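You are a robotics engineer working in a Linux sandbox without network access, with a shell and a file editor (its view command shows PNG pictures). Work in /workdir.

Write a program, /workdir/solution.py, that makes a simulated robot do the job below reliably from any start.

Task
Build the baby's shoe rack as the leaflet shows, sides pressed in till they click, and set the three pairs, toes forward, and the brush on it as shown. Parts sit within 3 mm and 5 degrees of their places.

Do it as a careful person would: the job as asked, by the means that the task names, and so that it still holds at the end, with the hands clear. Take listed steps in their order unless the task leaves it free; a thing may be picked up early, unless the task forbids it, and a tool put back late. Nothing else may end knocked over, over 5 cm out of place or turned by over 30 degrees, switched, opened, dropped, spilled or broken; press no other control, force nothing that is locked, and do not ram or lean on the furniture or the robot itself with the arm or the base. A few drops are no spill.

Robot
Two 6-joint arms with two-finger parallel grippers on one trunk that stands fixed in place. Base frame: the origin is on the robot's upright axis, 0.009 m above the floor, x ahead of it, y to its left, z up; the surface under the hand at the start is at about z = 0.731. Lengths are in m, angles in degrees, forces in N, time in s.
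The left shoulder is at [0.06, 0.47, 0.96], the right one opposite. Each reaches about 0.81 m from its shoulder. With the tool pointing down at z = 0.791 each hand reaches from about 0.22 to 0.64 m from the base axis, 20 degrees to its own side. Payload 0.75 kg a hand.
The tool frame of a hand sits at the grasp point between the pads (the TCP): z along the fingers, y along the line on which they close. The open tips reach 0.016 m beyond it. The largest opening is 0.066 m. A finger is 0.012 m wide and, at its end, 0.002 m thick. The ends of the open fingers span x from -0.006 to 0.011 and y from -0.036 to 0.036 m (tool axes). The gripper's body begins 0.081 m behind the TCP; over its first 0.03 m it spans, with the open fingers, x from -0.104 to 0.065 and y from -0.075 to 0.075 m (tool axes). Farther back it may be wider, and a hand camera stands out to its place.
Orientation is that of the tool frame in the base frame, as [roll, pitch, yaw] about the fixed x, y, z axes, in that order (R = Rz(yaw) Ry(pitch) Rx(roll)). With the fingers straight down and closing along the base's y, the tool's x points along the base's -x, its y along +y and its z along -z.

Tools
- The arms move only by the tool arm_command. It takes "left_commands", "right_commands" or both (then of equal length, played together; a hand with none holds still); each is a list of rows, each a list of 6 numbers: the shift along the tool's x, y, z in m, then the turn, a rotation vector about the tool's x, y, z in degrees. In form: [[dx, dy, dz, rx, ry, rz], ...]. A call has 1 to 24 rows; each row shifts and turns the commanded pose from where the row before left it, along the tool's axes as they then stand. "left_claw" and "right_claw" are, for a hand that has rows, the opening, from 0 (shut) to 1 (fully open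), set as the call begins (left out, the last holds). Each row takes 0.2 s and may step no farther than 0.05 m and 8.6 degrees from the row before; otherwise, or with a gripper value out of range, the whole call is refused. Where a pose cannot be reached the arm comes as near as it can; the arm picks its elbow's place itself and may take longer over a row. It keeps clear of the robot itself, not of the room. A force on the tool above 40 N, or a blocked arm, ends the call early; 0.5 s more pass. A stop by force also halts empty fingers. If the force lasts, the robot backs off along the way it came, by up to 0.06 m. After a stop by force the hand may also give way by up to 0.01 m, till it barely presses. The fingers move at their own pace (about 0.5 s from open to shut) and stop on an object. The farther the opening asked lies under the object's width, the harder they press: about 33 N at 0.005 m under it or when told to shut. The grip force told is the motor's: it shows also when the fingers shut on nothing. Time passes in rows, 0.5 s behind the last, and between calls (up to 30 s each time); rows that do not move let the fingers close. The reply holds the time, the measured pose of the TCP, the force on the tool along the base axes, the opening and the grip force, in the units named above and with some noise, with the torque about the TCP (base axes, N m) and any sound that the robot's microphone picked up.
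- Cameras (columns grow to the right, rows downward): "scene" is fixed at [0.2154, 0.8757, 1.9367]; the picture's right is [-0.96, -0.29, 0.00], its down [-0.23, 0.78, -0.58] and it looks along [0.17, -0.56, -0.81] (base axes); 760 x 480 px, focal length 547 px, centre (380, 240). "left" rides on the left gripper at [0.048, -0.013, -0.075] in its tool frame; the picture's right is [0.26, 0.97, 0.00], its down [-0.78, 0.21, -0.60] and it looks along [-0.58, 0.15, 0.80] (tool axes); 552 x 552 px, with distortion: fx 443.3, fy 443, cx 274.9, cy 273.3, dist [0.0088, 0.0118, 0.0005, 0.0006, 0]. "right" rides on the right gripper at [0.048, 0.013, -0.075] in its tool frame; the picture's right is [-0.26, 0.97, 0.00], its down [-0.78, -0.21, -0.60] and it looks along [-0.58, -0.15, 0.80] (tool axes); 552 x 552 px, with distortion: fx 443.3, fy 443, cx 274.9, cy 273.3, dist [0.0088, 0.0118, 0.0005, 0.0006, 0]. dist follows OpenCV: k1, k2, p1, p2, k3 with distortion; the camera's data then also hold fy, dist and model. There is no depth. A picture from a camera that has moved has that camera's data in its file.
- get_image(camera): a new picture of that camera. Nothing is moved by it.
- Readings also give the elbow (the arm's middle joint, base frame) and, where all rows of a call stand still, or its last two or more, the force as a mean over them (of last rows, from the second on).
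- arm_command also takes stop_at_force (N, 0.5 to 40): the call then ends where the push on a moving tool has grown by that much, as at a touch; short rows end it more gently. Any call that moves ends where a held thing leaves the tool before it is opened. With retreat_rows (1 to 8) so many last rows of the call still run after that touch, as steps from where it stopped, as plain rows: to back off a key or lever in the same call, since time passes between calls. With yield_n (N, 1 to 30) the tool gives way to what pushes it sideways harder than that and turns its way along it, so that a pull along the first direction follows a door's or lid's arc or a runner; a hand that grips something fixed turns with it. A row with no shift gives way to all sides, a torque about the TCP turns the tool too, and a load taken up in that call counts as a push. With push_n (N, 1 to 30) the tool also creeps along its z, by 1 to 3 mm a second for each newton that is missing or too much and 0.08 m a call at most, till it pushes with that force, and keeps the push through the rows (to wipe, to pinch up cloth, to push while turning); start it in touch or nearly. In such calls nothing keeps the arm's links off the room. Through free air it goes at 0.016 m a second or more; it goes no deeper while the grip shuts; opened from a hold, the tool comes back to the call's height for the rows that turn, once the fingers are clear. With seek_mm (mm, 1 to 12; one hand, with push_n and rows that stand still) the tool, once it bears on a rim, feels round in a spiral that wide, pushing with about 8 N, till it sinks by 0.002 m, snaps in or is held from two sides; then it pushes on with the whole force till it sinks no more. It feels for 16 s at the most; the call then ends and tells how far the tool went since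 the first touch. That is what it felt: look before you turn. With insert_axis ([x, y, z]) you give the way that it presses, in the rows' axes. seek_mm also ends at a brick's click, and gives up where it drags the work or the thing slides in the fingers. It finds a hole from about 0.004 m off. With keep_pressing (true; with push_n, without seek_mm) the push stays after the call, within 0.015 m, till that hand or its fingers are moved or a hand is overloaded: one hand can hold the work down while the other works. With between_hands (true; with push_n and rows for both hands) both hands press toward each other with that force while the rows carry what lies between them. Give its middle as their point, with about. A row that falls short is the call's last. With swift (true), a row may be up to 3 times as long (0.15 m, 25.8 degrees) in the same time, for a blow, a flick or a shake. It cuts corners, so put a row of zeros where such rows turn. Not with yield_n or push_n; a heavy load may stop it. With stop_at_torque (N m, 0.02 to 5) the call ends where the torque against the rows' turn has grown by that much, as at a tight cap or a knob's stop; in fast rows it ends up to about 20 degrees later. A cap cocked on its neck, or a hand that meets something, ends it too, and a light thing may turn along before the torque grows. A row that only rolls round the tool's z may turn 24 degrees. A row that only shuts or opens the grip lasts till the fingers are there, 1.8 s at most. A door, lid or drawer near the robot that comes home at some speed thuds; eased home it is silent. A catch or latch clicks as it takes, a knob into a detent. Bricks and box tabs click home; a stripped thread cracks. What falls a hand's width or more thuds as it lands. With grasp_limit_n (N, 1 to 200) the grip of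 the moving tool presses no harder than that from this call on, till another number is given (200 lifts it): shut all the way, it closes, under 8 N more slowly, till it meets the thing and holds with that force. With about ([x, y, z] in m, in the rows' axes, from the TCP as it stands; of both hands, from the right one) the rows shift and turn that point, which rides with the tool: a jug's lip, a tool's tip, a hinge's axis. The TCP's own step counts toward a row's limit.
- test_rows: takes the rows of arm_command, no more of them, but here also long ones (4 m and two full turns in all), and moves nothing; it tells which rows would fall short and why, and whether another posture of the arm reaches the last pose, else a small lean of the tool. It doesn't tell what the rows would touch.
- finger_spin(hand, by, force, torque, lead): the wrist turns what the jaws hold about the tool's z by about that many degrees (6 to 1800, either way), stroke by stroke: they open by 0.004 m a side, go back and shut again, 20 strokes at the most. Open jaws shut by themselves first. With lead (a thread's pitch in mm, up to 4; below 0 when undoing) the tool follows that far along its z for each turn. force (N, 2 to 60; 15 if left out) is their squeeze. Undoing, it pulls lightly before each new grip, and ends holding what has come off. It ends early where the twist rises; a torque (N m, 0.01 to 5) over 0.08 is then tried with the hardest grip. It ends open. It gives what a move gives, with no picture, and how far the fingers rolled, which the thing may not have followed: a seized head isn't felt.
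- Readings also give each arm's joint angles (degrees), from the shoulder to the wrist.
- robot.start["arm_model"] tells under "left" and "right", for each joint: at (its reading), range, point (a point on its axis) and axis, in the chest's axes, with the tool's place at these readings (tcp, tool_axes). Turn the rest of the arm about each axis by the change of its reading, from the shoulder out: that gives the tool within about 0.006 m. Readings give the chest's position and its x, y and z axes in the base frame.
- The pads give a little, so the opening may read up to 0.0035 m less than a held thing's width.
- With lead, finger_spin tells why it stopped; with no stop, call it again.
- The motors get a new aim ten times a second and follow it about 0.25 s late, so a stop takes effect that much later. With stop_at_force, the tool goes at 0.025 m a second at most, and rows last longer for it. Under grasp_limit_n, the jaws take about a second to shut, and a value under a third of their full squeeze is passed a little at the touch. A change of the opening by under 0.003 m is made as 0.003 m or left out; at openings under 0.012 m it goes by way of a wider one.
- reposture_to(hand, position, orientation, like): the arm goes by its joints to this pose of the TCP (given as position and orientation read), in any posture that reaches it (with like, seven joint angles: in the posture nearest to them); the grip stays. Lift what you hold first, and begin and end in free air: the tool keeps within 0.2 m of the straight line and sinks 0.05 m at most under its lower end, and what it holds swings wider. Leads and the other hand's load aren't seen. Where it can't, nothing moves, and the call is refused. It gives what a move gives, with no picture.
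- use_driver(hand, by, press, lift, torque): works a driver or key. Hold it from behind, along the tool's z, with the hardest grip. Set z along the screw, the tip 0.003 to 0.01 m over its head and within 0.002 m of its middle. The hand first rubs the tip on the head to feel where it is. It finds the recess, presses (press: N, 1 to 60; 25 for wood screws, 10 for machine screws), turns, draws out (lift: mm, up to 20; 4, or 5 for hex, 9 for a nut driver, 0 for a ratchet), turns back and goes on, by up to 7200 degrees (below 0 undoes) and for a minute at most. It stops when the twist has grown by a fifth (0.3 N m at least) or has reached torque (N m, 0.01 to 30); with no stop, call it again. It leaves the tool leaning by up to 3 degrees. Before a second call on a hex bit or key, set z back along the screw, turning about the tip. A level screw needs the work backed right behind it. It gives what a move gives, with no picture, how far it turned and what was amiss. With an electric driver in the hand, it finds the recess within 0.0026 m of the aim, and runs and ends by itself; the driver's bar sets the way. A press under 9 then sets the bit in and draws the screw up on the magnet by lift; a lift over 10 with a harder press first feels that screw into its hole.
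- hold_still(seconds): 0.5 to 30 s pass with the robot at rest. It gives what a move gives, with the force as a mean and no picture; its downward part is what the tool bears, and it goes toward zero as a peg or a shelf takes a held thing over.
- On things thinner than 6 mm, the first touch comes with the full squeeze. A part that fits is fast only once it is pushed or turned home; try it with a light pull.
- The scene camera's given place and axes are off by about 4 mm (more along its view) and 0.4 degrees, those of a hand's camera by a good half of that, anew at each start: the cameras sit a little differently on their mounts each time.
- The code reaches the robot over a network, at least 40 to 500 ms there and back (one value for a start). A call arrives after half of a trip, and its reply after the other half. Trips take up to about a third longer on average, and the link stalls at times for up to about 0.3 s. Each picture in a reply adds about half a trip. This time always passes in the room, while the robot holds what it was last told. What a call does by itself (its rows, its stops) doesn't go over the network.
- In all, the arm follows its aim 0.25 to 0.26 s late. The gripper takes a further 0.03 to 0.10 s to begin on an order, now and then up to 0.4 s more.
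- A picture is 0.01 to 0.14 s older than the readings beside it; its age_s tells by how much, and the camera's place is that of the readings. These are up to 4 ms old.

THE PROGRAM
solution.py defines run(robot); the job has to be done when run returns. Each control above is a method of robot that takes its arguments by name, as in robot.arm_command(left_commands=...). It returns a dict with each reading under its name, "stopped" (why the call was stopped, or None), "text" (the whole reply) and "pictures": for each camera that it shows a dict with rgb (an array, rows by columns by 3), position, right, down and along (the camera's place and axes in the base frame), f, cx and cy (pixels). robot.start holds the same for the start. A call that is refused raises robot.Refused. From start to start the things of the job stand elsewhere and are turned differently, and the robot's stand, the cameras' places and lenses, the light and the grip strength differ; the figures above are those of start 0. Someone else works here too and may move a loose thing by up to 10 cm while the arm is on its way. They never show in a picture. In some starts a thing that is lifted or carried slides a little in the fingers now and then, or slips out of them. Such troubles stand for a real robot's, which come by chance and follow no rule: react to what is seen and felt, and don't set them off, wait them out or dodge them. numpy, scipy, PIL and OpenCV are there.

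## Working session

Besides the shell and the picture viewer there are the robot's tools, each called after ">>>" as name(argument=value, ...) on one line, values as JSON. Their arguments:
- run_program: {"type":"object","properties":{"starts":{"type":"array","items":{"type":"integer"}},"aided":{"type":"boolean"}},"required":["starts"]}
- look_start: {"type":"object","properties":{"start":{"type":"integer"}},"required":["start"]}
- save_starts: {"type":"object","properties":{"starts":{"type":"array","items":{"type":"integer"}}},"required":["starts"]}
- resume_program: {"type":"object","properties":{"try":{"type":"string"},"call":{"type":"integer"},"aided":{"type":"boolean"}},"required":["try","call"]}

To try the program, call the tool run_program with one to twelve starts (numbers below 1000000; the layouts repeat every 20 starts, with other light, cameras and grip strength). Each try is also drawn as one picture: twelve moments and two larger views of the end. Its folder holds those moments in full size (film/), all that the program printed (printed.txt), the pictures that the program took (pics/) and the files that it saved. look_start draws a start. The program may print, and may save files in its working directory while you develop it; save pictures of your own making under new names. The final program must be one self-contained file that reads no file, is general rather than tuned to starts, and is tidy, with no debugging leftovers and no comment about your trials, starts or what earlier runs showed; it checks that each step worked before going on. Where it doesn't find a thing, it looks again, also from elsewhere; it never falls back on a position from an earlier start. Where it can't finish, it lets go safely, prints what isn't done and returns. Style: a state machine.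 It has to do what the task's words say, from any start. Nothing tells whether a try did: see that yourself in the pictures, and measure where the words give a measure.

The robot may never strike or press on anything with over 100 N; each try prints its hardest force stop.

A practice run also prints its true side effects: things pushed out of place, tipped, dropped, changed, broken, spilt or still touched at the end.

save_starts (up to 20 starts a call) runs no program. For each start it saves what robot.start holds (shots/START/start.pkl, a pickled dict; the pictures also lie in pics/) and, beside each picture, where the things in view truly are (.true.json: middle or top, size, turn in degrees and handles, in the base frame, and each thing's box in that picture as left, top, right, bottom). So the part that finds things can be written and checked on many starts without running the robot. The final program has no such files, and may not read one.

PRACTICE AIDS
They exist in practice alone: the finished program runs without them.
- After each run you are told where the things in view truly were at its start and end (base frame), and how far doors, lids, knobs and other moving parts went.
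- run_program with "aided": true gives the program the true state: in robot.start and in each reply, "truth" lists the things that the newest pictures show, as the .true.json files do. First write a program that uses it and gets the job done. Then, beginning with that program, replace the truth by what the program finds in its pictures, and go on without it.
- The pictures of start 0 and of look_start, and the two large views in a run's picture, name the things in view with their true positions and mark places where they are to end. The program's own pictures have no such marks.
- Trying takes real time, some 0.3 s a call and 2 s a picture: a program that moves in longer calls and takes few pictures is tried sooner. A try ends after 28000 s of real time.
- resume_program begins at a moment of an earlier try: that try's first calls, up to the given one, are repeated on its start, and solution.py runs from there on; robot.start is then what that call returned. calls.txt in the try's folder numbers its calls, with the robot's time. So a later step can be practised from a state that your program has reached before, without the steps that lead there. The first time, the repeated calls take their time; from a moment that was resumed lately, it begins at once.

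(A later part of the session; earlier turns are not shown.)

>>> run_program(starts=[301,303,305,307,308,309,311,312,315,320,330,336])

```text
start 301: the program ran to its end; ended at 1996 s after 1144 calls; force stops 0; side effects: none; picture: runs/045_start301/film.png
truly, at the start (base frame, m): rack plinth middle [0.428, 0.081, 0.751], turned -74.0 degrees; rack slat middle [0.234, 0.356, 0.751], turned -79.0 degrees; rack slat middle [0.283, 0.356, 0.751], turned -82.0 degrees; rack slat middle [0.375, 0.381, 0.751], turned -81.0 degrees; heel rail middle [0.331, 0.366, 0.759], turned -74.0 degrees; rack slat middle [0.414, 0.376, 0.751], turned -78.0 degrees; rack slat middle [0.455, 0.372, 0.751], turned -82.0 degrees; rack slat middle [0.601, 0.41, 0.751], turned 99.0 degrees; heel rail middle [0.507, 0.379, 0.759], turned -75.0 degrees; pram shoe middle [0.676, -0.115, 0.757], turned 172.0 degrees; pram shoe middle [0.465, -0.376, 0.757], turned 108.0 degrees; pram shoe middle [0.387, -0.215, 0.757], turned 93.0 degrees; pram shoe middle [0.451, -0.284, 0.757], turned 90.0 degrees; pram shoe middle [0.582, -0.221, 0.757], turned -138.0 degrees; pram shoe middle [0.635, -0.368, 0.757], turned -96.0 degrees; small shoe brush middle [0.633, 0.155, 0.756], turned 97.0 degrees
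truly, at the end (base frame, m): rack plinth middle [0.428, 0.081, 0.751], turned -74.0 degrees; rack slat middle [0.448, 0.087, 0.835], turned 106.0 degrees; rack slat middle [0.509, 0.105, 0.835], turned 106.0 degrees; rack slat middle [0.478, 0.095, 0.835], turned -74.0 degrees; heel rail middle [0.415, 0.077, 0.788], turned 106.0 degrees; rack slat middle [0.323, 0.05, 0.78], turned 106.0 degrees; rack slat middle [0.353, 0.059, 0.78], turned 106.0 degrees; rack slat middle [0.384, 0.069, 0.78], turned -74.0 degrees; heel rail middle [0.54, 0.113, 0.843], turned -74.0 degrees; pram shoe middle [0.336, 0.13, 0.802], turned 105.0 degrees; pram shoe middle [0.348, 0.088, 0.802], turned 107.0 degrees; pram shoe middle [0.362, 0.033, 0.802], turned 107.0 degrees; pram shoe middle [0.374, -0.008, 0.802], turned 107.0 degrees; pram shoe middle [0.459, 0.165, 0.857], turned 105.0 degrees; pram shoe middle [0.503, 0.084, 0.857], turned 162.0 degrees; small shoe brush middle [0.351, 0.574, 0.756], turned -108.0 degrees
pick: the right arm was stopped: stopped in row 8 (right hand): the held thing left the tool; the commanded pose is now the measured one
carry: the left arm was stopped: stopped in row 9 (left hand): the held thing left the tool; the commanded pose is now the measured one
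Not done; not in place: shoe, brush.

start 303: the program ran to its end; ended at 1904 s after 1030 calls; force stops 0; side effects: none; picture: runs/045_start303/film.png
truly, at the start (base frame, m): rack plinth middle [0.393, 0.005, 0.755], turned -100.0 degrees; rack slat middle [0.341, 0.329, 0.755], turned -101.0 degrees; rack slat middle [0.388, 0.314, 0.755], turned -102.0 degrees; rack slat middle [0.485, 0.334, 0.755], turned -101.0 degrees; heel rail middle [0.416, 0.281, 0.763], turned -101.0 degrees; rack slat middle [0.511, 0.27, 0.755], turned -103.0 degrees; rack slat middle [0.63, 0.271, 0.755], turned -110.0 degrees; rack slat middle [0.682, 0.087, 0.755], turned -96.0 degrees; heel rail middle [0.56, 0.265, 0.763], turned -106.0 degrees; pram shoe middle [0.563, -0.351, 0.761], turned 61.0 degrees; pram shoe middle [0.598, -0.211, 0.761], turned 161.0 degrees; pram shoe middle [0.259, -0.269, 0.761], turned 71.0 degrees; pram shoe middle [0.23, -0.368, 0.761], turned -16.0 degrees; pram shoe middle [0.372, -0.353, 0.761], turned -143.0 degrees; pram shoe middle [0.362, -0.459, 0.761], turned 98.0 degrees; small shoe brush middle [0.67, -0.424, 0.76], turned 31.0 degrees
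truly, at the end (base frame, m): rack plinth middle [0.393, 0.005, 0.755], turned -100.0 degrees; rack slat middle [0.316, 0.018, 0.784], turned 81.0 degrees; rack slat middle [0.412, 0.003, 0.839], turned 80.0 degrees; rack slat middle [0.284, 0.024, 0.784], turned 80.0 degrees; heel rail middle [0.379, 0.008, 0.792], turned -100.0 degrees; rack slat middle [0.348, 0.013, 0.784], turned 80.0 degrees; rack slat middle [0.444, -0.003, 0.839], turned 81.0 degrees; rack slat middle [0.476, -0.009, 0.839], turned -100.0 degrees; heel rail middle [0.507, -0.014, 0.847], turned -100.0 degrees; pram shoe middle [0.329, 0.088, 0.806], turned 80.0 degrees; pram shoe middle [0.322, 0.046, 0.806], turned 81.0 degrees; pram shoe middle [0.312, -0.009, 0.806], turned 80.0 degrees; pram shoe middle [0.305, -0.053, 0.806], turned 81.0 degrees; pram shoe middle [0.458, 0.066, 0.861], turned 79.0 degrees; pram shoe middle [0.45, 0.025, 0.861], turned 81.0 degrees; small shoe brush middle [0.436, -0.052, 0.86], turned 80.0 degrees
The rack is built and filled.

start 305: the program ran to its end; ended at 2252 s after 1223 calls; force stops 0; side effects: none; picture: runs/045_start305/film.png
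truly, at the start (base frame, m): rack plinth middle [0.371, 0.066, 0.751], turned -84.0 degrees; rack slat middle [0.253, 0.363, 0.751], turned -98.0 degrees; rack slat middle [0.302, 0.357, 0.751], turned -92.0 degrees; rack slat middle [0.386, 0.353, 0.751], turned -92.0 degrees; heel rail middle [0.343, 0.367, 0.759], turned -88.0 degrees; rack slat middle [0.428, 0.352, 0.751], turned -92.0 degrees; rack slat middle [0.464, 0.403, 0.751], turned -93.0 degrees; rack slat middle [0.591, 0.095, 0.751], turned 72.0 degrees; heel rail middle [0.525, 0.38, 0.759], turned 81.0 degrees; pram shoe middle [0.593, -0.106, 0.757], turned -27.0 degrees; pram shoe middle [0.589, -0.394, 0.757], turned -112.0 degrees; pram shoe middle [0.287, -0.263, 0.757], turned 61.0 degrees; pram shoe middle [0.273, -0.403, 0.757], turned 78.0 degrees; pram shoe middle [0.529, -0.275, 0.757], turned 34.0 degrees; pram shoe middle [0.432, -0.418, 0.757], turned 37.0 degrees; small shoe brush middle [0.628, -0.256, 0.756], turned -25.0 degrees
truly, at the end (base frame, m): rack plinth middle [0.371, 0.066, 0.751], turned -84.0 degrees; rack slat middle [0.423, 0.072, 0.835], turned 96.0 degrees; rack slat middle [0.262, 0.054, 0.78], turned 96.0 degrees; rack slat middle [0.325, 0.061, 0.78], turned 96.0 degrees; heel rail middle [0.486, 0.079, 0.843], turned -84.0 degrees; rack slat middle [0.391, 0.068, 0.835], turned 96.0 degrees; rack slat middle [0.294, 0.057, 0.78], turned 96.0 degrees; rack slat middle [0.455, 0.075, 0.835], turned 96.0 degrees; heel rail middle [0.357, 0.065, 0.788], turned 96.0 degrees; pram shoe middle [0.286, 0.129, 0.802], turned 96.0 degrees; pram shoe middle [0.292, 0.085, 0.802], turned 97.0 degrees; pram shoe middle [0.297, 0.029, 0.802], turned 97.0 degrees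; pram shoe middle [0.302, -0.013, 0.802], turned 97.0 degrees; pram shoe middle [0.416, 0.143, 0.857], turned 93.0 degrees; pram shoe middle [0.421, 0.099, 0.857], turned 97.0 degrees; small shoe brush middle [0.427, 0.023, 0.856], turned -82.0 degrees
approach: the shoe isn't where it was
pick: the right arm was stopped: stopped in row 8 (right hand): the held thing left the tool; the commanded pose is now the measured one
carry: the right arm can't reach
pick: the right arm was stopped: stopped in row 8 (right hand): the held thing left the tool; the commanded pose is now the measured one
The rack is built and filled.

start 307: the program ran to its end; ended at 1538 s after 950 calls; force stops 0; side effects: none; picture: runs/045_start307/film.png
truly, at the start (base frame, m): rack plinth middle [0.364, 0.015, 0.757], turned -87.0 degrees; rack slat middle [0.225, 0.313, 0.757], turned -91.0 degrees; rack slat middle [0.265, 0.296, 0.757], turned -90.0 degrees; rack slat middle [0.347, 0.306, 0.757], turned -89.0 degrees; heel rail middle [0.304, 0.314, 0.765], turned -88.0 degrees; rack slat middle [0.391, 0.297, 0.757], turned -90.0 degrees; rack slat middle [0.444, 0.32, 0.757], turned -92.0 degrees; rack slat middle [0.669, 0.336, 0.757], turned -149.0 degrees; heel rail middle [0.486, 0.327, 0.765], turned -90.0 degrees; pram shoe middle [0.501, -0.447, 0.763], turned 110.0 degrees; pram shoe middle [0.39, -0.293, 0.763], turned 124.0 degrees; pram shoe middle [0.265, -0.328, 0.763], turned 89.0 degrees; pram shoe middle [0.26, -0.483, 0.763], turned 20.0 degrees; pram shoe middle [0.566, -0.213, 0.763], turned -76.0 degrees; pram shoe middle [0.381, -0.416, 0.763], turned -160.0 degrees; small shoe brush middle [0.581, -0.017, 0.762], turned 114.0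 degrees
truly, at the end (base frame, m): rack plinth middle [0.364, 0.015, 0.757], turned -87.0 degrees; rack slat middle [0.417, 0.017, 0.841], turned -87.0 degrees; rack slat middle [0.319, 0.012, 0.786], turned 93.0 degrees; rack slat middle [0.254, 0.009, 0.786], turned 93.0 degrees; heel rail middle [0.35, 0.014, 0.794], turned -87.0 degrees; rack slat middle [0.448, 0.019, 0.841], turned -87.0 degrees; rack slat middle [0.286, 0.011, 0.786], turned 93.0 degrees; rack slat middle [0.385, 0.016, 0.841], turned 93.0 degrees; heel rail middle [0.481, 0.021, 0.849], turned -87.0 degrees; pram shoe middle [0.284, 0.082, 0.808], turned 94.0 degrees; pram shoe middle [0.286, 0.04, 0.808], turned 93.0 degrees; pram shoe middle [0.289, -0.017, 0.808], turned 92.0 degrees; pram shoe middle [0.291, -0.059, 0.808], turned 92.0 degrees; pram shoe middle [0.413, 0.089, 0.863], turned 94.0 degrees; pram shoe middle [0.417, 0.045, 0.863], turned 93.0 degrees; small shoe brush middle [0.418, -0.032, 0.862], turned 93.0 degrees
pick: the shoe isn't where it was
The rack is built and filled.

start 308: the program ran to its end; ended at 2423 s after 1168 calls; force stops 0; side effects: none; picture: runs/045_start308/film.png
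truly, at the start (base frame, m): rack plinth middle [0.401, -0.001, 0.754], turned -88.0 degrees; rack slat middle [0.276, 0.327, 0.754], turned -84.0 degrees; rack slat middle [0.329, 0.285, 0.754], turned -91.0 degrees; rack slat middle [0.667, 0.206, 0.754], turned -91.0 degrees; heel rail middle [0.371, 0.284, 0.762], turned -91.0 degrees; rack slat middle [0.422, 0.317, 0.754], turned -95.0 degrees; rack slat middle [0.478, 0.272, 0.754], turned -95.0 degrees; rack slat middle [0.613, 0.221, 0.754], turned -88.0 degrees; heel rail middle [0.539, 0.281, 0.762], turned -91.0 degrees; pram shoe middle [0.627, 0.018, 0.759], turned 85.0 degrees; pram shoe middle [0.49, -0.36, 0.759], turned 84.0 degrees; pram shoe middle [0.464, -0.517, 0.759], turned -24.0 degrees; pram shoe middle [0.345, -0.515, 0.759], turned 105.0 degrees; pram shoe middle [0.744, -0.306, 0.759], turned -33.0 degrees; pram shoe middle [0.608, -0.196, 0.759], turned -35.0 degrees; small shoe brush middle [0.359, -0.283, 0.759], turned 84.0 degrees
truly, at the end (base frame, m): rack plinth middle [0.401, -0.001, 0.754], turned -88.0 degrees; rack slat middle [0.421, 0.0, 0.838], turned 92.0 degrees; rack slat middle [0.323, -0.003, 0.783], turned 92.0 degrees; rack slat middle [0.485, 0.002, 0.838], turned -88.0 degrees; heel rail middle [0.387, -0.001, 0.791], turned -88.0 degrees; rack slat middle [0.355, -0.002, 0.783], turned -88.0 degrees; rack slat middle [0.291, -0.004, 0.783], turned 92.0 degrees; rack slat middle [0.453, 0.001, 0.838], turned -88.0 degrees; heel rail middle [0.517, 0.003, 0.846], turned -88.0 degrees; pram shoe middle [0.322, 0.069, 0.805], turned 92.0 degrees; pram shoe middle [0.324, 0.026, 0.805], turned 92.0 degrees; pram shoe middle [0.326, -0.03, 0.805], turned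 90.0 degrees; pram shoe middle [0.327, -0.074, 0.805], turned 93.0 degrees; pram shoe middle [0.452, 0.072, 0.86], turned 91.0 degrees; pram shoe middle [0.454, 0.03, 0.86], turned 91.0 degrees; small shoe brush middle [0.455, -0.048, 0.859], turned 92.0 degrees
approach: the shoe isn't where it was
pick: the left arm was stopped: stopped in row 8 (left hand): the held thing left the tool; the commanded pose is now the measured one
hand_over: no free way for the right arm
carry: the right arm was stopped: stopped in row 4 (right hand): the held thing left the tool; the commanded pose is now the measured one
pick: the right arm was stopped: stopped in row 8 (right hand): the held thing left the tool; the commanded pose is now the measured one
The rack is built and filled.

start 309: the program ran to its end; ended at 1926 s after 1093 calls; force stops 0; side effects: none; picture: runs/045_start309/film.png
truly, at the start (base frame, m): rack plinth middle [0.444, 0.054, 0.756], turned -105.0 degrees; rack slat middle [0.356, 0.367, 0.756], turned -103.0 degrees; rack slat middle [0.412, 0.36, 0.756], turned -96.0 degrees; rack slat middle [0.497, 0.36, 0.756], turned -96.0 degrees; heel rail middle [0.45, 0.354, 0.764], turned -99.0 degrees; rack slat middle [0.563, 0.344, 0.756], turned -103.0 degrees; rack slat middle [0.734, 0.32, 0.756], turned 71.0 degrees; rack slat middle [0.661, 0.345, 0.756], turned -99.0 degrees; heel rail middle [0.623, 0.366, 0.764], turned -99.0 degrees; pram shoe middle [0.585, -0.261, 0.762], turned -81.0 degrees; pram shoe middle [0.608, -0.436, 0.762], turned 8.0 degrees; pram shoe middle [0.48, -0.416, 0.762], turned 53.0 degrees; pram shoe middle [0.318, -0.333, 0.762], turned 159.0 degrees; pram shoe middle [0.41, -0.221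, 0.762], turned 73.0 degrees; pram shoe middle [0.429, -0.303, 0.762], turned 78.0 degrees; small shoe brush middle [0.672, -0.055, 0.761], turned -22.0 degrees
truly, at the end (base frame, m): rack plinth middle [0.444, 0.054, 0.756], turned -105.0 degrees; rack slat middle [0.337, 0.083, 0.785], turned 75.0 degrees; rack slat middle [0.399, 0.066, 0.785], turned 75.0 degrees; rack slat middle [0.463, 0.05, 0.84], turned -105.0 degrees; heel rail middle [0.556, 0.024, 0.848], turned 75.0 degrees; rack slat middle [0.368, 0.075, 0.785], turned 75.0 degrees; rack slat middle [0.525, 0.033, 0.84], turned 75.0 degrees; rack slat middle [0.494, 0.041, 0.84], turned -105.0 degrees; heel rail middle [0.431, 0.058, 0.793], turned -105.0 degrees; pram shoe middle [0.388, 0.143, 0.807], turned 74.0 degrees; pram shoe middle [0.377, 0.101, 0.807], turned 75.0 degrees; pram shoe middle [0.362, 0.048, 0.807], turned 76.0 degrees; pram shoe middle [0.353, 0.005, 0.807], turned 76.0 degrees; pram shoe middle [0.515, 0.11, 0.862], turned 74.0 degrees; pram shoe middle [0.502, 0.068, 0.862], turned 74.0 degrees; small shoe brush middle [0.48, -0.006, 0.861], turned -104.0 degrees
carry: the left arm was stopped: stopped in row 5 (left hand): the held thing left the tool; the commanded pose is now the measured one
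The rack is built and filled.

start 311: the program ran to its end; ended at 1993 s after 1147 calls; force stops 0; side effects: none; picture: runs/045_start311/film.png
truly, at the start (base frame, m): rack plinth middle [0.362, 0.017, 0.754], turned -91.0 degrees; rack slat middle [0.219, 0.316, 0.754], turned -89.0 degrees; rack slat middle [0.335, 0.297, 0.754], turned -88.0 degrees; heel rail middle [0.299, 0.317, 0.762], turned -87.0 degrees; rack slat middle [0.375, 0.314, 0.754], turned -84.0 degrees; rack slat middle [0.432, 0.335, 0.754], turned -82.0 degrees; rack slat middle [0.573, 0.232, 0.754], turned -80.0 degrees; heel rail middle [0.498, 0.361, 0.762], turned -90.0 degrees; pram shoe middle [0.671, -0.257, 0.76], turned 96.0 degrees; pram shoe middle [0.507, -0.436, 0.76], turned -101.0 degrees; pram shoe middle [0.573, -0.213, 0.76], turned 176.0 degrees; pram shoe middle [0.29, -0.401, 0.76], turned 97.0 degrees; pram shoe middle [0.331, -0.268, 0.76], turned 88.0 degrees; pram shoe middle [0.417, -0.341, 0.76], turned 85.0 degrees; small shoe brush middle [0.613, -0.06, 0.759], turned -169.0 degrees; stepped side middle [0.375, -0.156, 0.799], turned -88.0 degrees
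truly, at the end (base frame, m): rack plinth middle [0.362, 0.017, 0.754], turned -91.0 degrees; rack slat middle [0.252, 0.019, 0.783], turned 90.0 degrees; rack slat middle [0.284, 0.018, 0.783], turned 89.0 degrees; rack slat middle [0.316, 0.017, 0.783], turned 90.0 degrees; heel rail middle [0.347, 0.017, 0.791], turned 90.0 degrees; rack slat middle [0.446, 0.017, 0.838], turned -90.0 degrees; rack slat middle [0.413, 0.017, 0.838], turned -90.0 degrees; rack slat middle [0.382, 0.017, 0.838], turned -90.0 degrees; heel rail middle [0.477, 0.017, 0.846], turned -91.0 degrees; pram shoe middle [0.285, 0.089, 0.805], turned 89.0 degrees; pram shoe middle [0.285, 0.047, 0.805], turned 90.0 degrees; pram shoe middle [0.286, -0.011, 0.805], turned 90.0 degrees; pram shoe middle [0.285, -0.054, 0.805], turned 90.0 degrees; pram shoe middle [0.415, 0.09, 0.86], turned 90.0 degrees; pram shoe middle [0.416, 0.045, 0.86], turned 90.0 degrees; small shoe brush middle [0.412, -0.032, 0.859], turned 88.0 degrees
insert: the right arm was stopped: stopped in row 5 (right hand): the held thing left the tool; the commanded pose is now the measured one
hand_over: the right arm was stopped: stopped in row 5 (right hand): the held thing left the tool; the commanded pose is now the measured one
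approach: the slat isn't where it was
pick: the right arm was stopped: stopped in row 8 (right hand): the held thing left the tool; the commanded pose is now the measured one
The rack is built and filled.

start 312: the program ran to its end; ended at 2383 s after 1341 calls; force stops 1, the hardest at 40 N; side effects: none; picture: runs/045_start312/film.png
truly, at the start (base frame, m): rack plinth middle [0.367, 0.017, 0.746], turned -90.0 degrees; rack slat middle [0.212, 0.291, 0.746], turned -87.0 degrees; rack slat middle [0.27, 0.308, 0.746], turned -95.0 degrees; rack slat middle [0.368, 0.315, 0.746], turned -91.0 degrees; heel rail middle [0.326, 0.333, 0.754], turned -87.0 degrees; rack slat middle [0.412, 0.332, 0.746], turned -88.0 degrees; rack slat middle [0.474, 0.333, 0.746], turned -81.0 degrees; rack slat middle [0.576, 0.113, 0.746], turned 96.0 degrees; heel rail middle [0.623, 0.403, 0.754], turned 56.0 degrees; pram shoe middle [0.527, -0.311, 0.751], turned 106.0 degrees; pram shoe middle [0.673, -0.286, 0.751], turned 61.0 degrees; pram shoe middle [0.303, -0.275, 0.751], turned 106.0 degrees; pram shoe middle [0.273, -0.4, 0.751], turned 135.0 degrees; pram shoe middle [0.451, -0.492, 0.751], turned -9.0 degrees; pram shoe middle [0.416, -0.296, 0.751], turned 14.0 degrees; small shoe brush middle [0.61, -0.178, 0.751], turned -147.0 degrees
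truly, at the end (base frame, m): rack plinth middle [0.367, 0.017, 0.746], turned -90.0 degrees; rack slat middle [0.321, 0.017, 0.775], turned -90.0 degrees; rack slat middle [0.387, 0.017, 0.83], turned -90.0 degrees; rack slat middle [0.452, 0.016, 0.83], turned 90.0 degrees; heel rail middle [0.353, 0.017, 0.783], turned -90.0 degrees; rack slat middle [0.419, 0.017, 0.83], turned -90.0 degrees; rack slat middle [0.258, 0.017, 0.775], turned 90.0 degrees; rack slat middle [0.289, 0.018, 0.775], turned 90.0 degrees; heel rail middle [0.483, 0.016, 0.838], turned -90.0 degrees; pram shoe middle [0.292, 0.089, 0.796], turned 89.0 degrees; pram shoe middle [0.29, 0.045, 0.796], turned 90.0 degrees; pram shoe middle [0.291, -0.009, 0.796], turned 89.0 degrees; pram shoe middle [0.29, -0.054, 0.796], turned 89.0 degrees; pram shoe middle [0.422, 0.088, 0.851], turned 87.0 degrees; pram shoe middle [0.421, 0.043, 0.851], turned 91.0 degrees; small shoe brush middle [0.419, -0.032, 0.851], turned -90.0 degrees
pick: the slat isn't where it was
carry: the right arm was stopped: stopped in row 8 (right hand): the held thing left the tool; the commanded pose is now the measured one
pick: the right arm was stopped: stopped in row 8 (right hand): the held thing left the tool; the commanded pose is now the measured one
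pick: the right arm was stopped: stopped in row 1 (right hand): the force on the tool passed its limit at 40 N (the readings are from after the stop); the commanded pose is now the measured one
pick: the left arm was stopped: stopped in row 8 (left hand): the held thing left the tool; the commanded pose is now the measured one
The rack is built and filled.

start 315: the program ran to its end; ended at 2275 s after 1120 calls; force stops 0; side effects: none; picture: runs/045_start315/film.png
truly, at the start (base frame, m): rack plinth middle [0.369, 0.109, 0.748], turned -91.0 degrees; rack slat middle [0.265, 0.391, 0.748], turned -86.0 degrees; rack slat middle [0.327, 0.416, 0.748], turned -94.0 degrees; rack slat middle [0.41, 0.443, 0.748], turned -94.0 degrees; heel rail middle [0.364, 0.409, 0.756], turned -93.0 degrees; rack slat middle [0.45, 0.432, 0.748], turned -96.0 degrees; rack slat middle [0.489, 0.401, 0.748], turned -93.0 degrees; rack slat middle [0.583, 0.337, 0.748], turned -98.0 degrees; heel rail middle [0.528, 0.394, 0.756], turned -90.0 degrees; pram shoe middle [0.302, -0.358, 0.753], turned 55.0 degrees; pram shoe middle [0.622, -0.339, 0.753], turned 120.0 degrees; pram shoe middle [0.283, -0.179, 0.753], turned 87.0 degrees; pram shoe middle [0.297, -0.242, 0.753], turned 83.0 degrees; pram shoe middle [0.58, -0.18, 0.753], turned 134.0 degrees; pram shoe middle [0.453, -0.319, 0.753], turned 40.0 degrees; small shoe brush middle [0.589, -0.026, 0.753], turned -131.0 degrees
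truly, at the end (base frame, m): rack plinth middle [0.369, 0.109, 0.748], turned -91.0 degrees; rack slat middle [0.323, 0.11, 0.777], turned 89.0 degrees; rack slat middle [0.389, 0.109, 0.832], turned 89.0 degrees; rack slat middle [0.453, 0.107, 0.832], turned 89.0 degrees; heel rail middle [0.355, 0.109, 0.785], turned -91.0 degrees; rack slat middle [0.421, 0.108, 0.832], turned 89.0 degrees; rack slat middle [0.258, 0.111, 0.777], turned 89.0 degrees; rack slat middle [0.29, 0.11, 0.777], turned 89.0 degrees; heel rail middle [0.485, 0.107, 0.84], turned -91.0 degrees; pram shoe middle [0.294, 0.181, 0.799], turned 88.0 degrees; pram shoe middle [0.294, 0.138, 0.799], turned 89.0 degrees; pram shoe middle [0.292, 0.083, 0.799], turned 87.0 degrees; pram shoe middle [0.291, 0.037, 0.799], turned 90.0 degrees; pram shoe middle [0.421, 0.18, 0.854], turned 88.0 degrees; pram shoe middle [0.424, 0.136, 0.854], turned 89.0 degrees; small shoe brush middle [0.42, 0.057, 0.853], turned -90.0 degrees
The rack is built and filled.

start 320: the program ran to its end; ended at 1993 s after 972 calls; force stops 0; side effects: none; picture: runs/045_start320/film.png
truly, at the start (base frame, m): rack plinth middle [0.389, 0.115, 0.739], turned -92.0 degrees; rack slat middle [0.304, 0.421, 0.739], turned -96.0 degrees; rack slat middle [0.343, 0.398, 0.739], turned -94.0 degrees; rack slat middle [0.424, 0.385, 0.739], turned -93.0 degrees; heel rail middle [0.385, 0.395, 0.747], turned -94.0 degrees; rack slat middle [0.46, 0.385, 0.739], turned -93.0 degrees; rack slat middle [0.502, 0.401, 0.739], turned -93.0 degrees; rack slat middle [0.602, 0.113, 0.739], turned 107.0 degrees; heel rail middle [0.558, 0.384, 0.747], turned -96.0 degrees; pram shoe middle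 [0.587, -0.361, 0.745], turned 11.0 degrees; pram shoe middle [0.647, -0.098, 0.745], turned -31.0 degrees; pram shoe middle [0.293, -0.204, 0.745], turned 88.0 degrees; pram shoe middle [0.386, -0.382, 0.745], turned -161.0 degrees; pram shoe middle [0.413, -0.251, 0.745], turned -174.0 degrees; pram shoe middle [0.547, -0.2, 0.745], turned 96.0 degrees; small shoe brush middle [0.501, -0.386, 0.744], turned 141.0 degrees
truly, at the end (base frame, m): rack plinth middle [0.389, 0.115, 0.739], turned -92.0 degrees; rack slat middle [0.409, 0.114, 0.823], turned 87.0 degrees; rack slat middle [0.279, 0.119, 0.768], turned 88.0 degrees; rack slat middle [0.473, 0.111, 0.823], turned -93.0 degrees; heel rail middle [0.375, 0.116, 0.776], turned -92.0 degrees; rack slat middle [0.311, 0.118, 0.768], turned 88.0 degrees; rack slat middle [0.343, 0.117, 0.768], turned 87.0 degrees; rack slat middle [0.441, 0.113, 0.823], turned 88.0 degrees; heel rail middle [0.505, 0.11, 0.831], turned -93.0 degrees; pram shoe middle [0.316, 0.189, 0.79], turned 86.0 degrees; pram shoe middle [0.314, 0.145, 0.79], turned 87.0 degrees; pram shoe middle [0.311, 0.091, 0.79], turned 86.0 degrees; pram shoe middle [0.31, 0.047, 0.79], turned 87.0 degrees; pram shoe middle [0.445, 0.183, 0.845], turned 85.0 degrees; pram shoe middle [0.443, 0.14, 0.845], turned 88.0 degrees; small shoe brush middle [0.439, 0.064, 0.844], turned 88.0 degrees
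The rack is built and filled.

start 330: the program ran to its end; ended at 1901 s after 1178 calls; force stops 0; side effects: none; picture: runs/045_start330/film.png
truly, at the start (base frame, m): rack plinth middle [0.377, 0.075, 0.748], turned -84.0 degrees; rack slat middle [0.209, 0.364, 0.748], turned -83.0 degrees; rack slat middle [0.246, 0.356, 0.748], turned -82.0 degrees; rack slat middle [0.356, 0.357, 0.748], turned -83.0 degrees; heel rail middle [0.323, 0.361, 0.756], turned -83.0 degrees; rack slat middle [0.414, 0.484, 0.748], turned 93.0 degrees; rack slat middle [0.604, 0.275, 0.748], turned 82.0 degrees; rack slat middle [0.52, 0.375, 0.748], turned -82.0 degrees; heel rail middle [0.48, 0.378, 0.756], turned -83.0 degrees; pram shoe middle [0.623, -0.223, 0.754], turned 70.0 degrees; pram shoe middle [0.687, -0.33, 0.754], turned -123.0 degrees; pram shoe middle [0.493, -0.231, 0.754], turned -94.0 degrees; pram shoe middle [0.357, -0.322, 0.754], turned 80.0 degrees; pram shoe middle [0.64, -0.047, 0.754], turned -150.0 degrees; pram shoe middle [0.546, -0.383, 0.754], turned -81.0 degrees; small shoe brush middle [0.592, 0.081, 0.753], turned -122.0 degrees
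truly, at the end (base frame, m): rack plinth middle [0.377, 0.075, 0.748], turned -84.0 degrees; rack slat middle [0.299, 0.067, 0.777], turned 96.0 degrees; rack slat middle [0.331, 0.071, 0.777], turned -84.0 degrees; rack slat middle [0.397, 0.077, 0.832], turned 96.0 degrees; heel rail middle [0.363, 0.074, 0.785], turned 96.0 degrees; rack slat middle [0.46, 0.083, 0.832], turned 96.0 degrees; rack slat middle [0.428, 0.08, 0.832], turned 96.0 degrees; rack slat middle [0.267, 0.064, 0.777], turned 96.0 degrees; heel rail middle [0.492, 0.087, 0.84], turned -84.0 degrees; pram shoe middle [0.293, 0.138, 0.799], turned 95.0 degrees; pram shoe middle [0.299, 0.095, 0.799], turned 95.0 degrees; pram shoe middle [0.304, 0.04, 0.799], turned 96.0 degrees; pram shoe middle [0.309, -0.003, 0.799], turned 97.0 degrees; pram shoe middle [0.422, 0.152, 0.854], turned 95.0 degrees; pram shoe middle [0.427, 0.107, 0.854], turned 96.0 degrees; small shoe brush middle [0.433, 0.03, 0.853], turned -84.0 degrees
The rack is built and filled.

start 336: the program ran to its end; ended at 2179 s after 1287 calls; force stops 0; side effects: none; picture: runs/045_start336/film.png
truly, at the start (base frame, m): rack plinth middle [0.437, 0.019, 0.746], turned -98.0 degrees; rack slat middle [0.331, 0.364, 0.746], turned -96.0 degrees; rack slat middle [0.366, 0.324, 0.746], turned -95.0 degrees; rack slat middle [0.456, 0.321, 0.746], turned -97.0 degrees; heel rail middle [0.425, 0.358, 0.754], turned -96.0 degrees; rack slat middle [0.506, 0.325, 0.746], turned -98.0 degrees; rack slat middle [0.54, 0.31, 0.746], turned -97.0 degrees; rack slat middle [0.64, 0.378, 0.746], turned 91.0 degrees; heel rail middle [0.576, 0.308, 0.754], turned -99.0 degrees; pram shoe middle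 [0.614, -0.298, 0.752], turned -91.0 degrees; pram shoe middle [0.422, -0.443, 0.752], turned 93.0 degrees; pram shoe middle [0.336, -0.28, 0.752], turned 70.0 degrees; pram shoe middle [0.256, -0.467, 0.752], turned -54.0 degrees; pram shoe middle [0.486, -0.365, 0.752], turned 85.0 degrees; pram shoe middle [0.334, -0.35, 0.752], turned -103.0 degrees; small shoe brush middle [0.665, -0.07, 0.751], turned 133.0 degrees
truly, at the end (base frame, m): rack plinth middle [0.437, 0.019, 0.746], turned -98.0 degrees; rack slat middle [0.489, 0.013, 0.83], turned -98.0 degrees; rack slat middle [0.521, 0.008, 0.83], turned -98.0 degrees; rack slat middle [0.457, 0.017, 0.83], turned -98.0 degrees; heel rail middle [0.423, 0.022, 0.783], turned -98.0 degrees; rack slat middle [0.328, 0.034, 0.775], turned 82.0 degrees; rack slat middle [0.392, 0.026, 0.775], turned 82.0 degrees; rack slat middle [0.36, 0.03, 0.775], turned 82.0 degrees; heel rail middle [0.553, 0.004, 0.838], turned -98.0 degrees; pram shoe middle [0.373, 0.101, 0.797], turned 81.0 degrees; pram shoe middle [0.366, 0.058, 0.797], turned 82.0 degrees; pram shoe middle [0.357, 0.003, 0.797], turned 82.0 degrees; pram shoe middle [0.351, -0.042, 0.797], turned 83.0 degrees; pram shoe middle [0.5, 0.084, 0.852], turned 81.0 degrees; pram shoe middle [0.495, 0.038, 0.852], turned 82.0 degrees; small shoe brush middle [0.482, -0.035, 0.851], turned 83.0 degrees
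The rack is built and filled.
```

View /workdir/runs/045_start301/film.png

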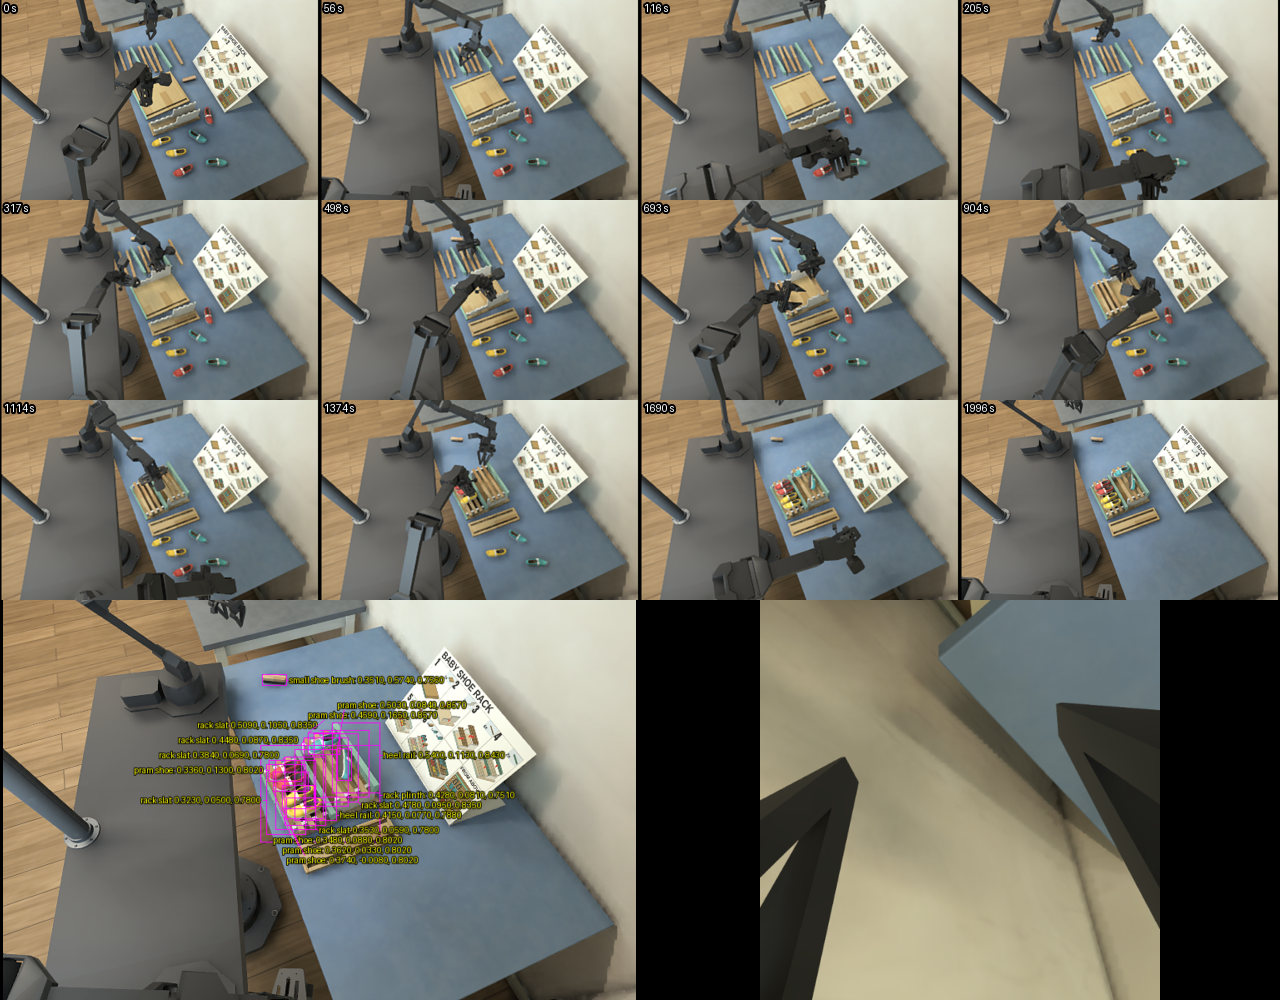

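```bash
cd /workdir/runs/045_start301; ls; ls pics | tail -20; grep -n "left the tool" calls.txt | cut -c1-200; tail -75 calls.txt | cut -c1-170; echo; grep -n -B6 -A6 "passed its limit" ../045_start312/calls.txt | cut -c1-260
```

```text
calls.txt
film
film.png
pics
printed.txt
solution.py
967_left.json
967_left.png
970_left.json
970_left.png
972_left.json
972_left.png
975_left.json
975_left.png
977_left.json
977_left.png
980_right.json
980_right.png
984_left.json
984_left.png
985_right.json
985_right.png
993_right.json
993_right.png
999_left.json
999_left.png
1070 1806.6 s get_image
1071 1810.4 s arm_command
1072 1810.5 s get_image
1073 1816.3 s arm_command
1074 1818.5 s arm_command
1075 1818.6 s get_image
1076 1821.1 s arm_command
1077 1821.2 s get_image
1078 1827.1 s arm_command
1079 1830.3 s arm_command
1080 1830.3 s get_image
1081 1836.3 s arm_command
1082 1840.7 s arm_command
1083 1840.8 s get_image
1084 1849.8 s arm_command
1085 1851.2 s arm_command
1086 1851.2 s get_image
1087 1854.0 s arm_command
1088 1854.1 s get_image
1089 1856.4 s arm_command
1090 1856.5 s get_image
1091 1865.7 s arm_command
1092 1865.8 s get_image
1093 1868.8 s arm_command
1094 1868.8 s get_image
1095 1872.6 s arm_command
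1096 1872.7 s get_image
1097 1875.7 s arm_command
1098 1875.8 s get_image
1099 1880.3 s arm_command
1100 1880.4 s get_image
1101 1884.0 s arm_command
1102 1884.1 s get_image
1103 1890.8 s arm_command
1104 1890.8 s get_image
1105 1894.8 s arm_command
1106 1894.9 s get_image
1107 1897.8 s arm_command
1108 1897.8 s get_image
1109 1903.5 s arm_command
1110 1904.5 s arm_command
1111 1904.6 s get_image
1112 1907.6 s arm_command
1113 1907.7 s get_image
1114 1913.3 s arm_command
1115 1913.4 s get_image
1116 1917.7 s arm_command
1117 1917.8 s get_image
1118 1923.6 s arm_command
1119 1927.0 s arm_command
1120 1927.1 s get_image
1121 1932.3 s arm_command
1122 1932.4 s get_image
1123 1935.0 s arm_command
1124 1935.1 s get_image
1125 1940.6 s arm_command
1126 1940.7 s get_image
1127 1946.6 s arm_command
1128 1950.4 s arm_command
1129 1950.5 s get_image
1130 1956.2 s arm_command
1131 1961.6 s arm_command
1132 1962.4 s arm_command
1133 1962.5 s get_image
1134 1966.3 s arm_command
1135 1966.4 s get_image
1136 1972.2 s arm_command
1137 1972.3 s get_image
1138 1978.4 s arm_command
1139 1980.0 s arm_command
1140 1980.1 s get_image
1141 1982.9 s arm_command
1142 1983.0 s get_image
1143 1990.5 s arm_command
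1144 1995.8 s arm_command
```

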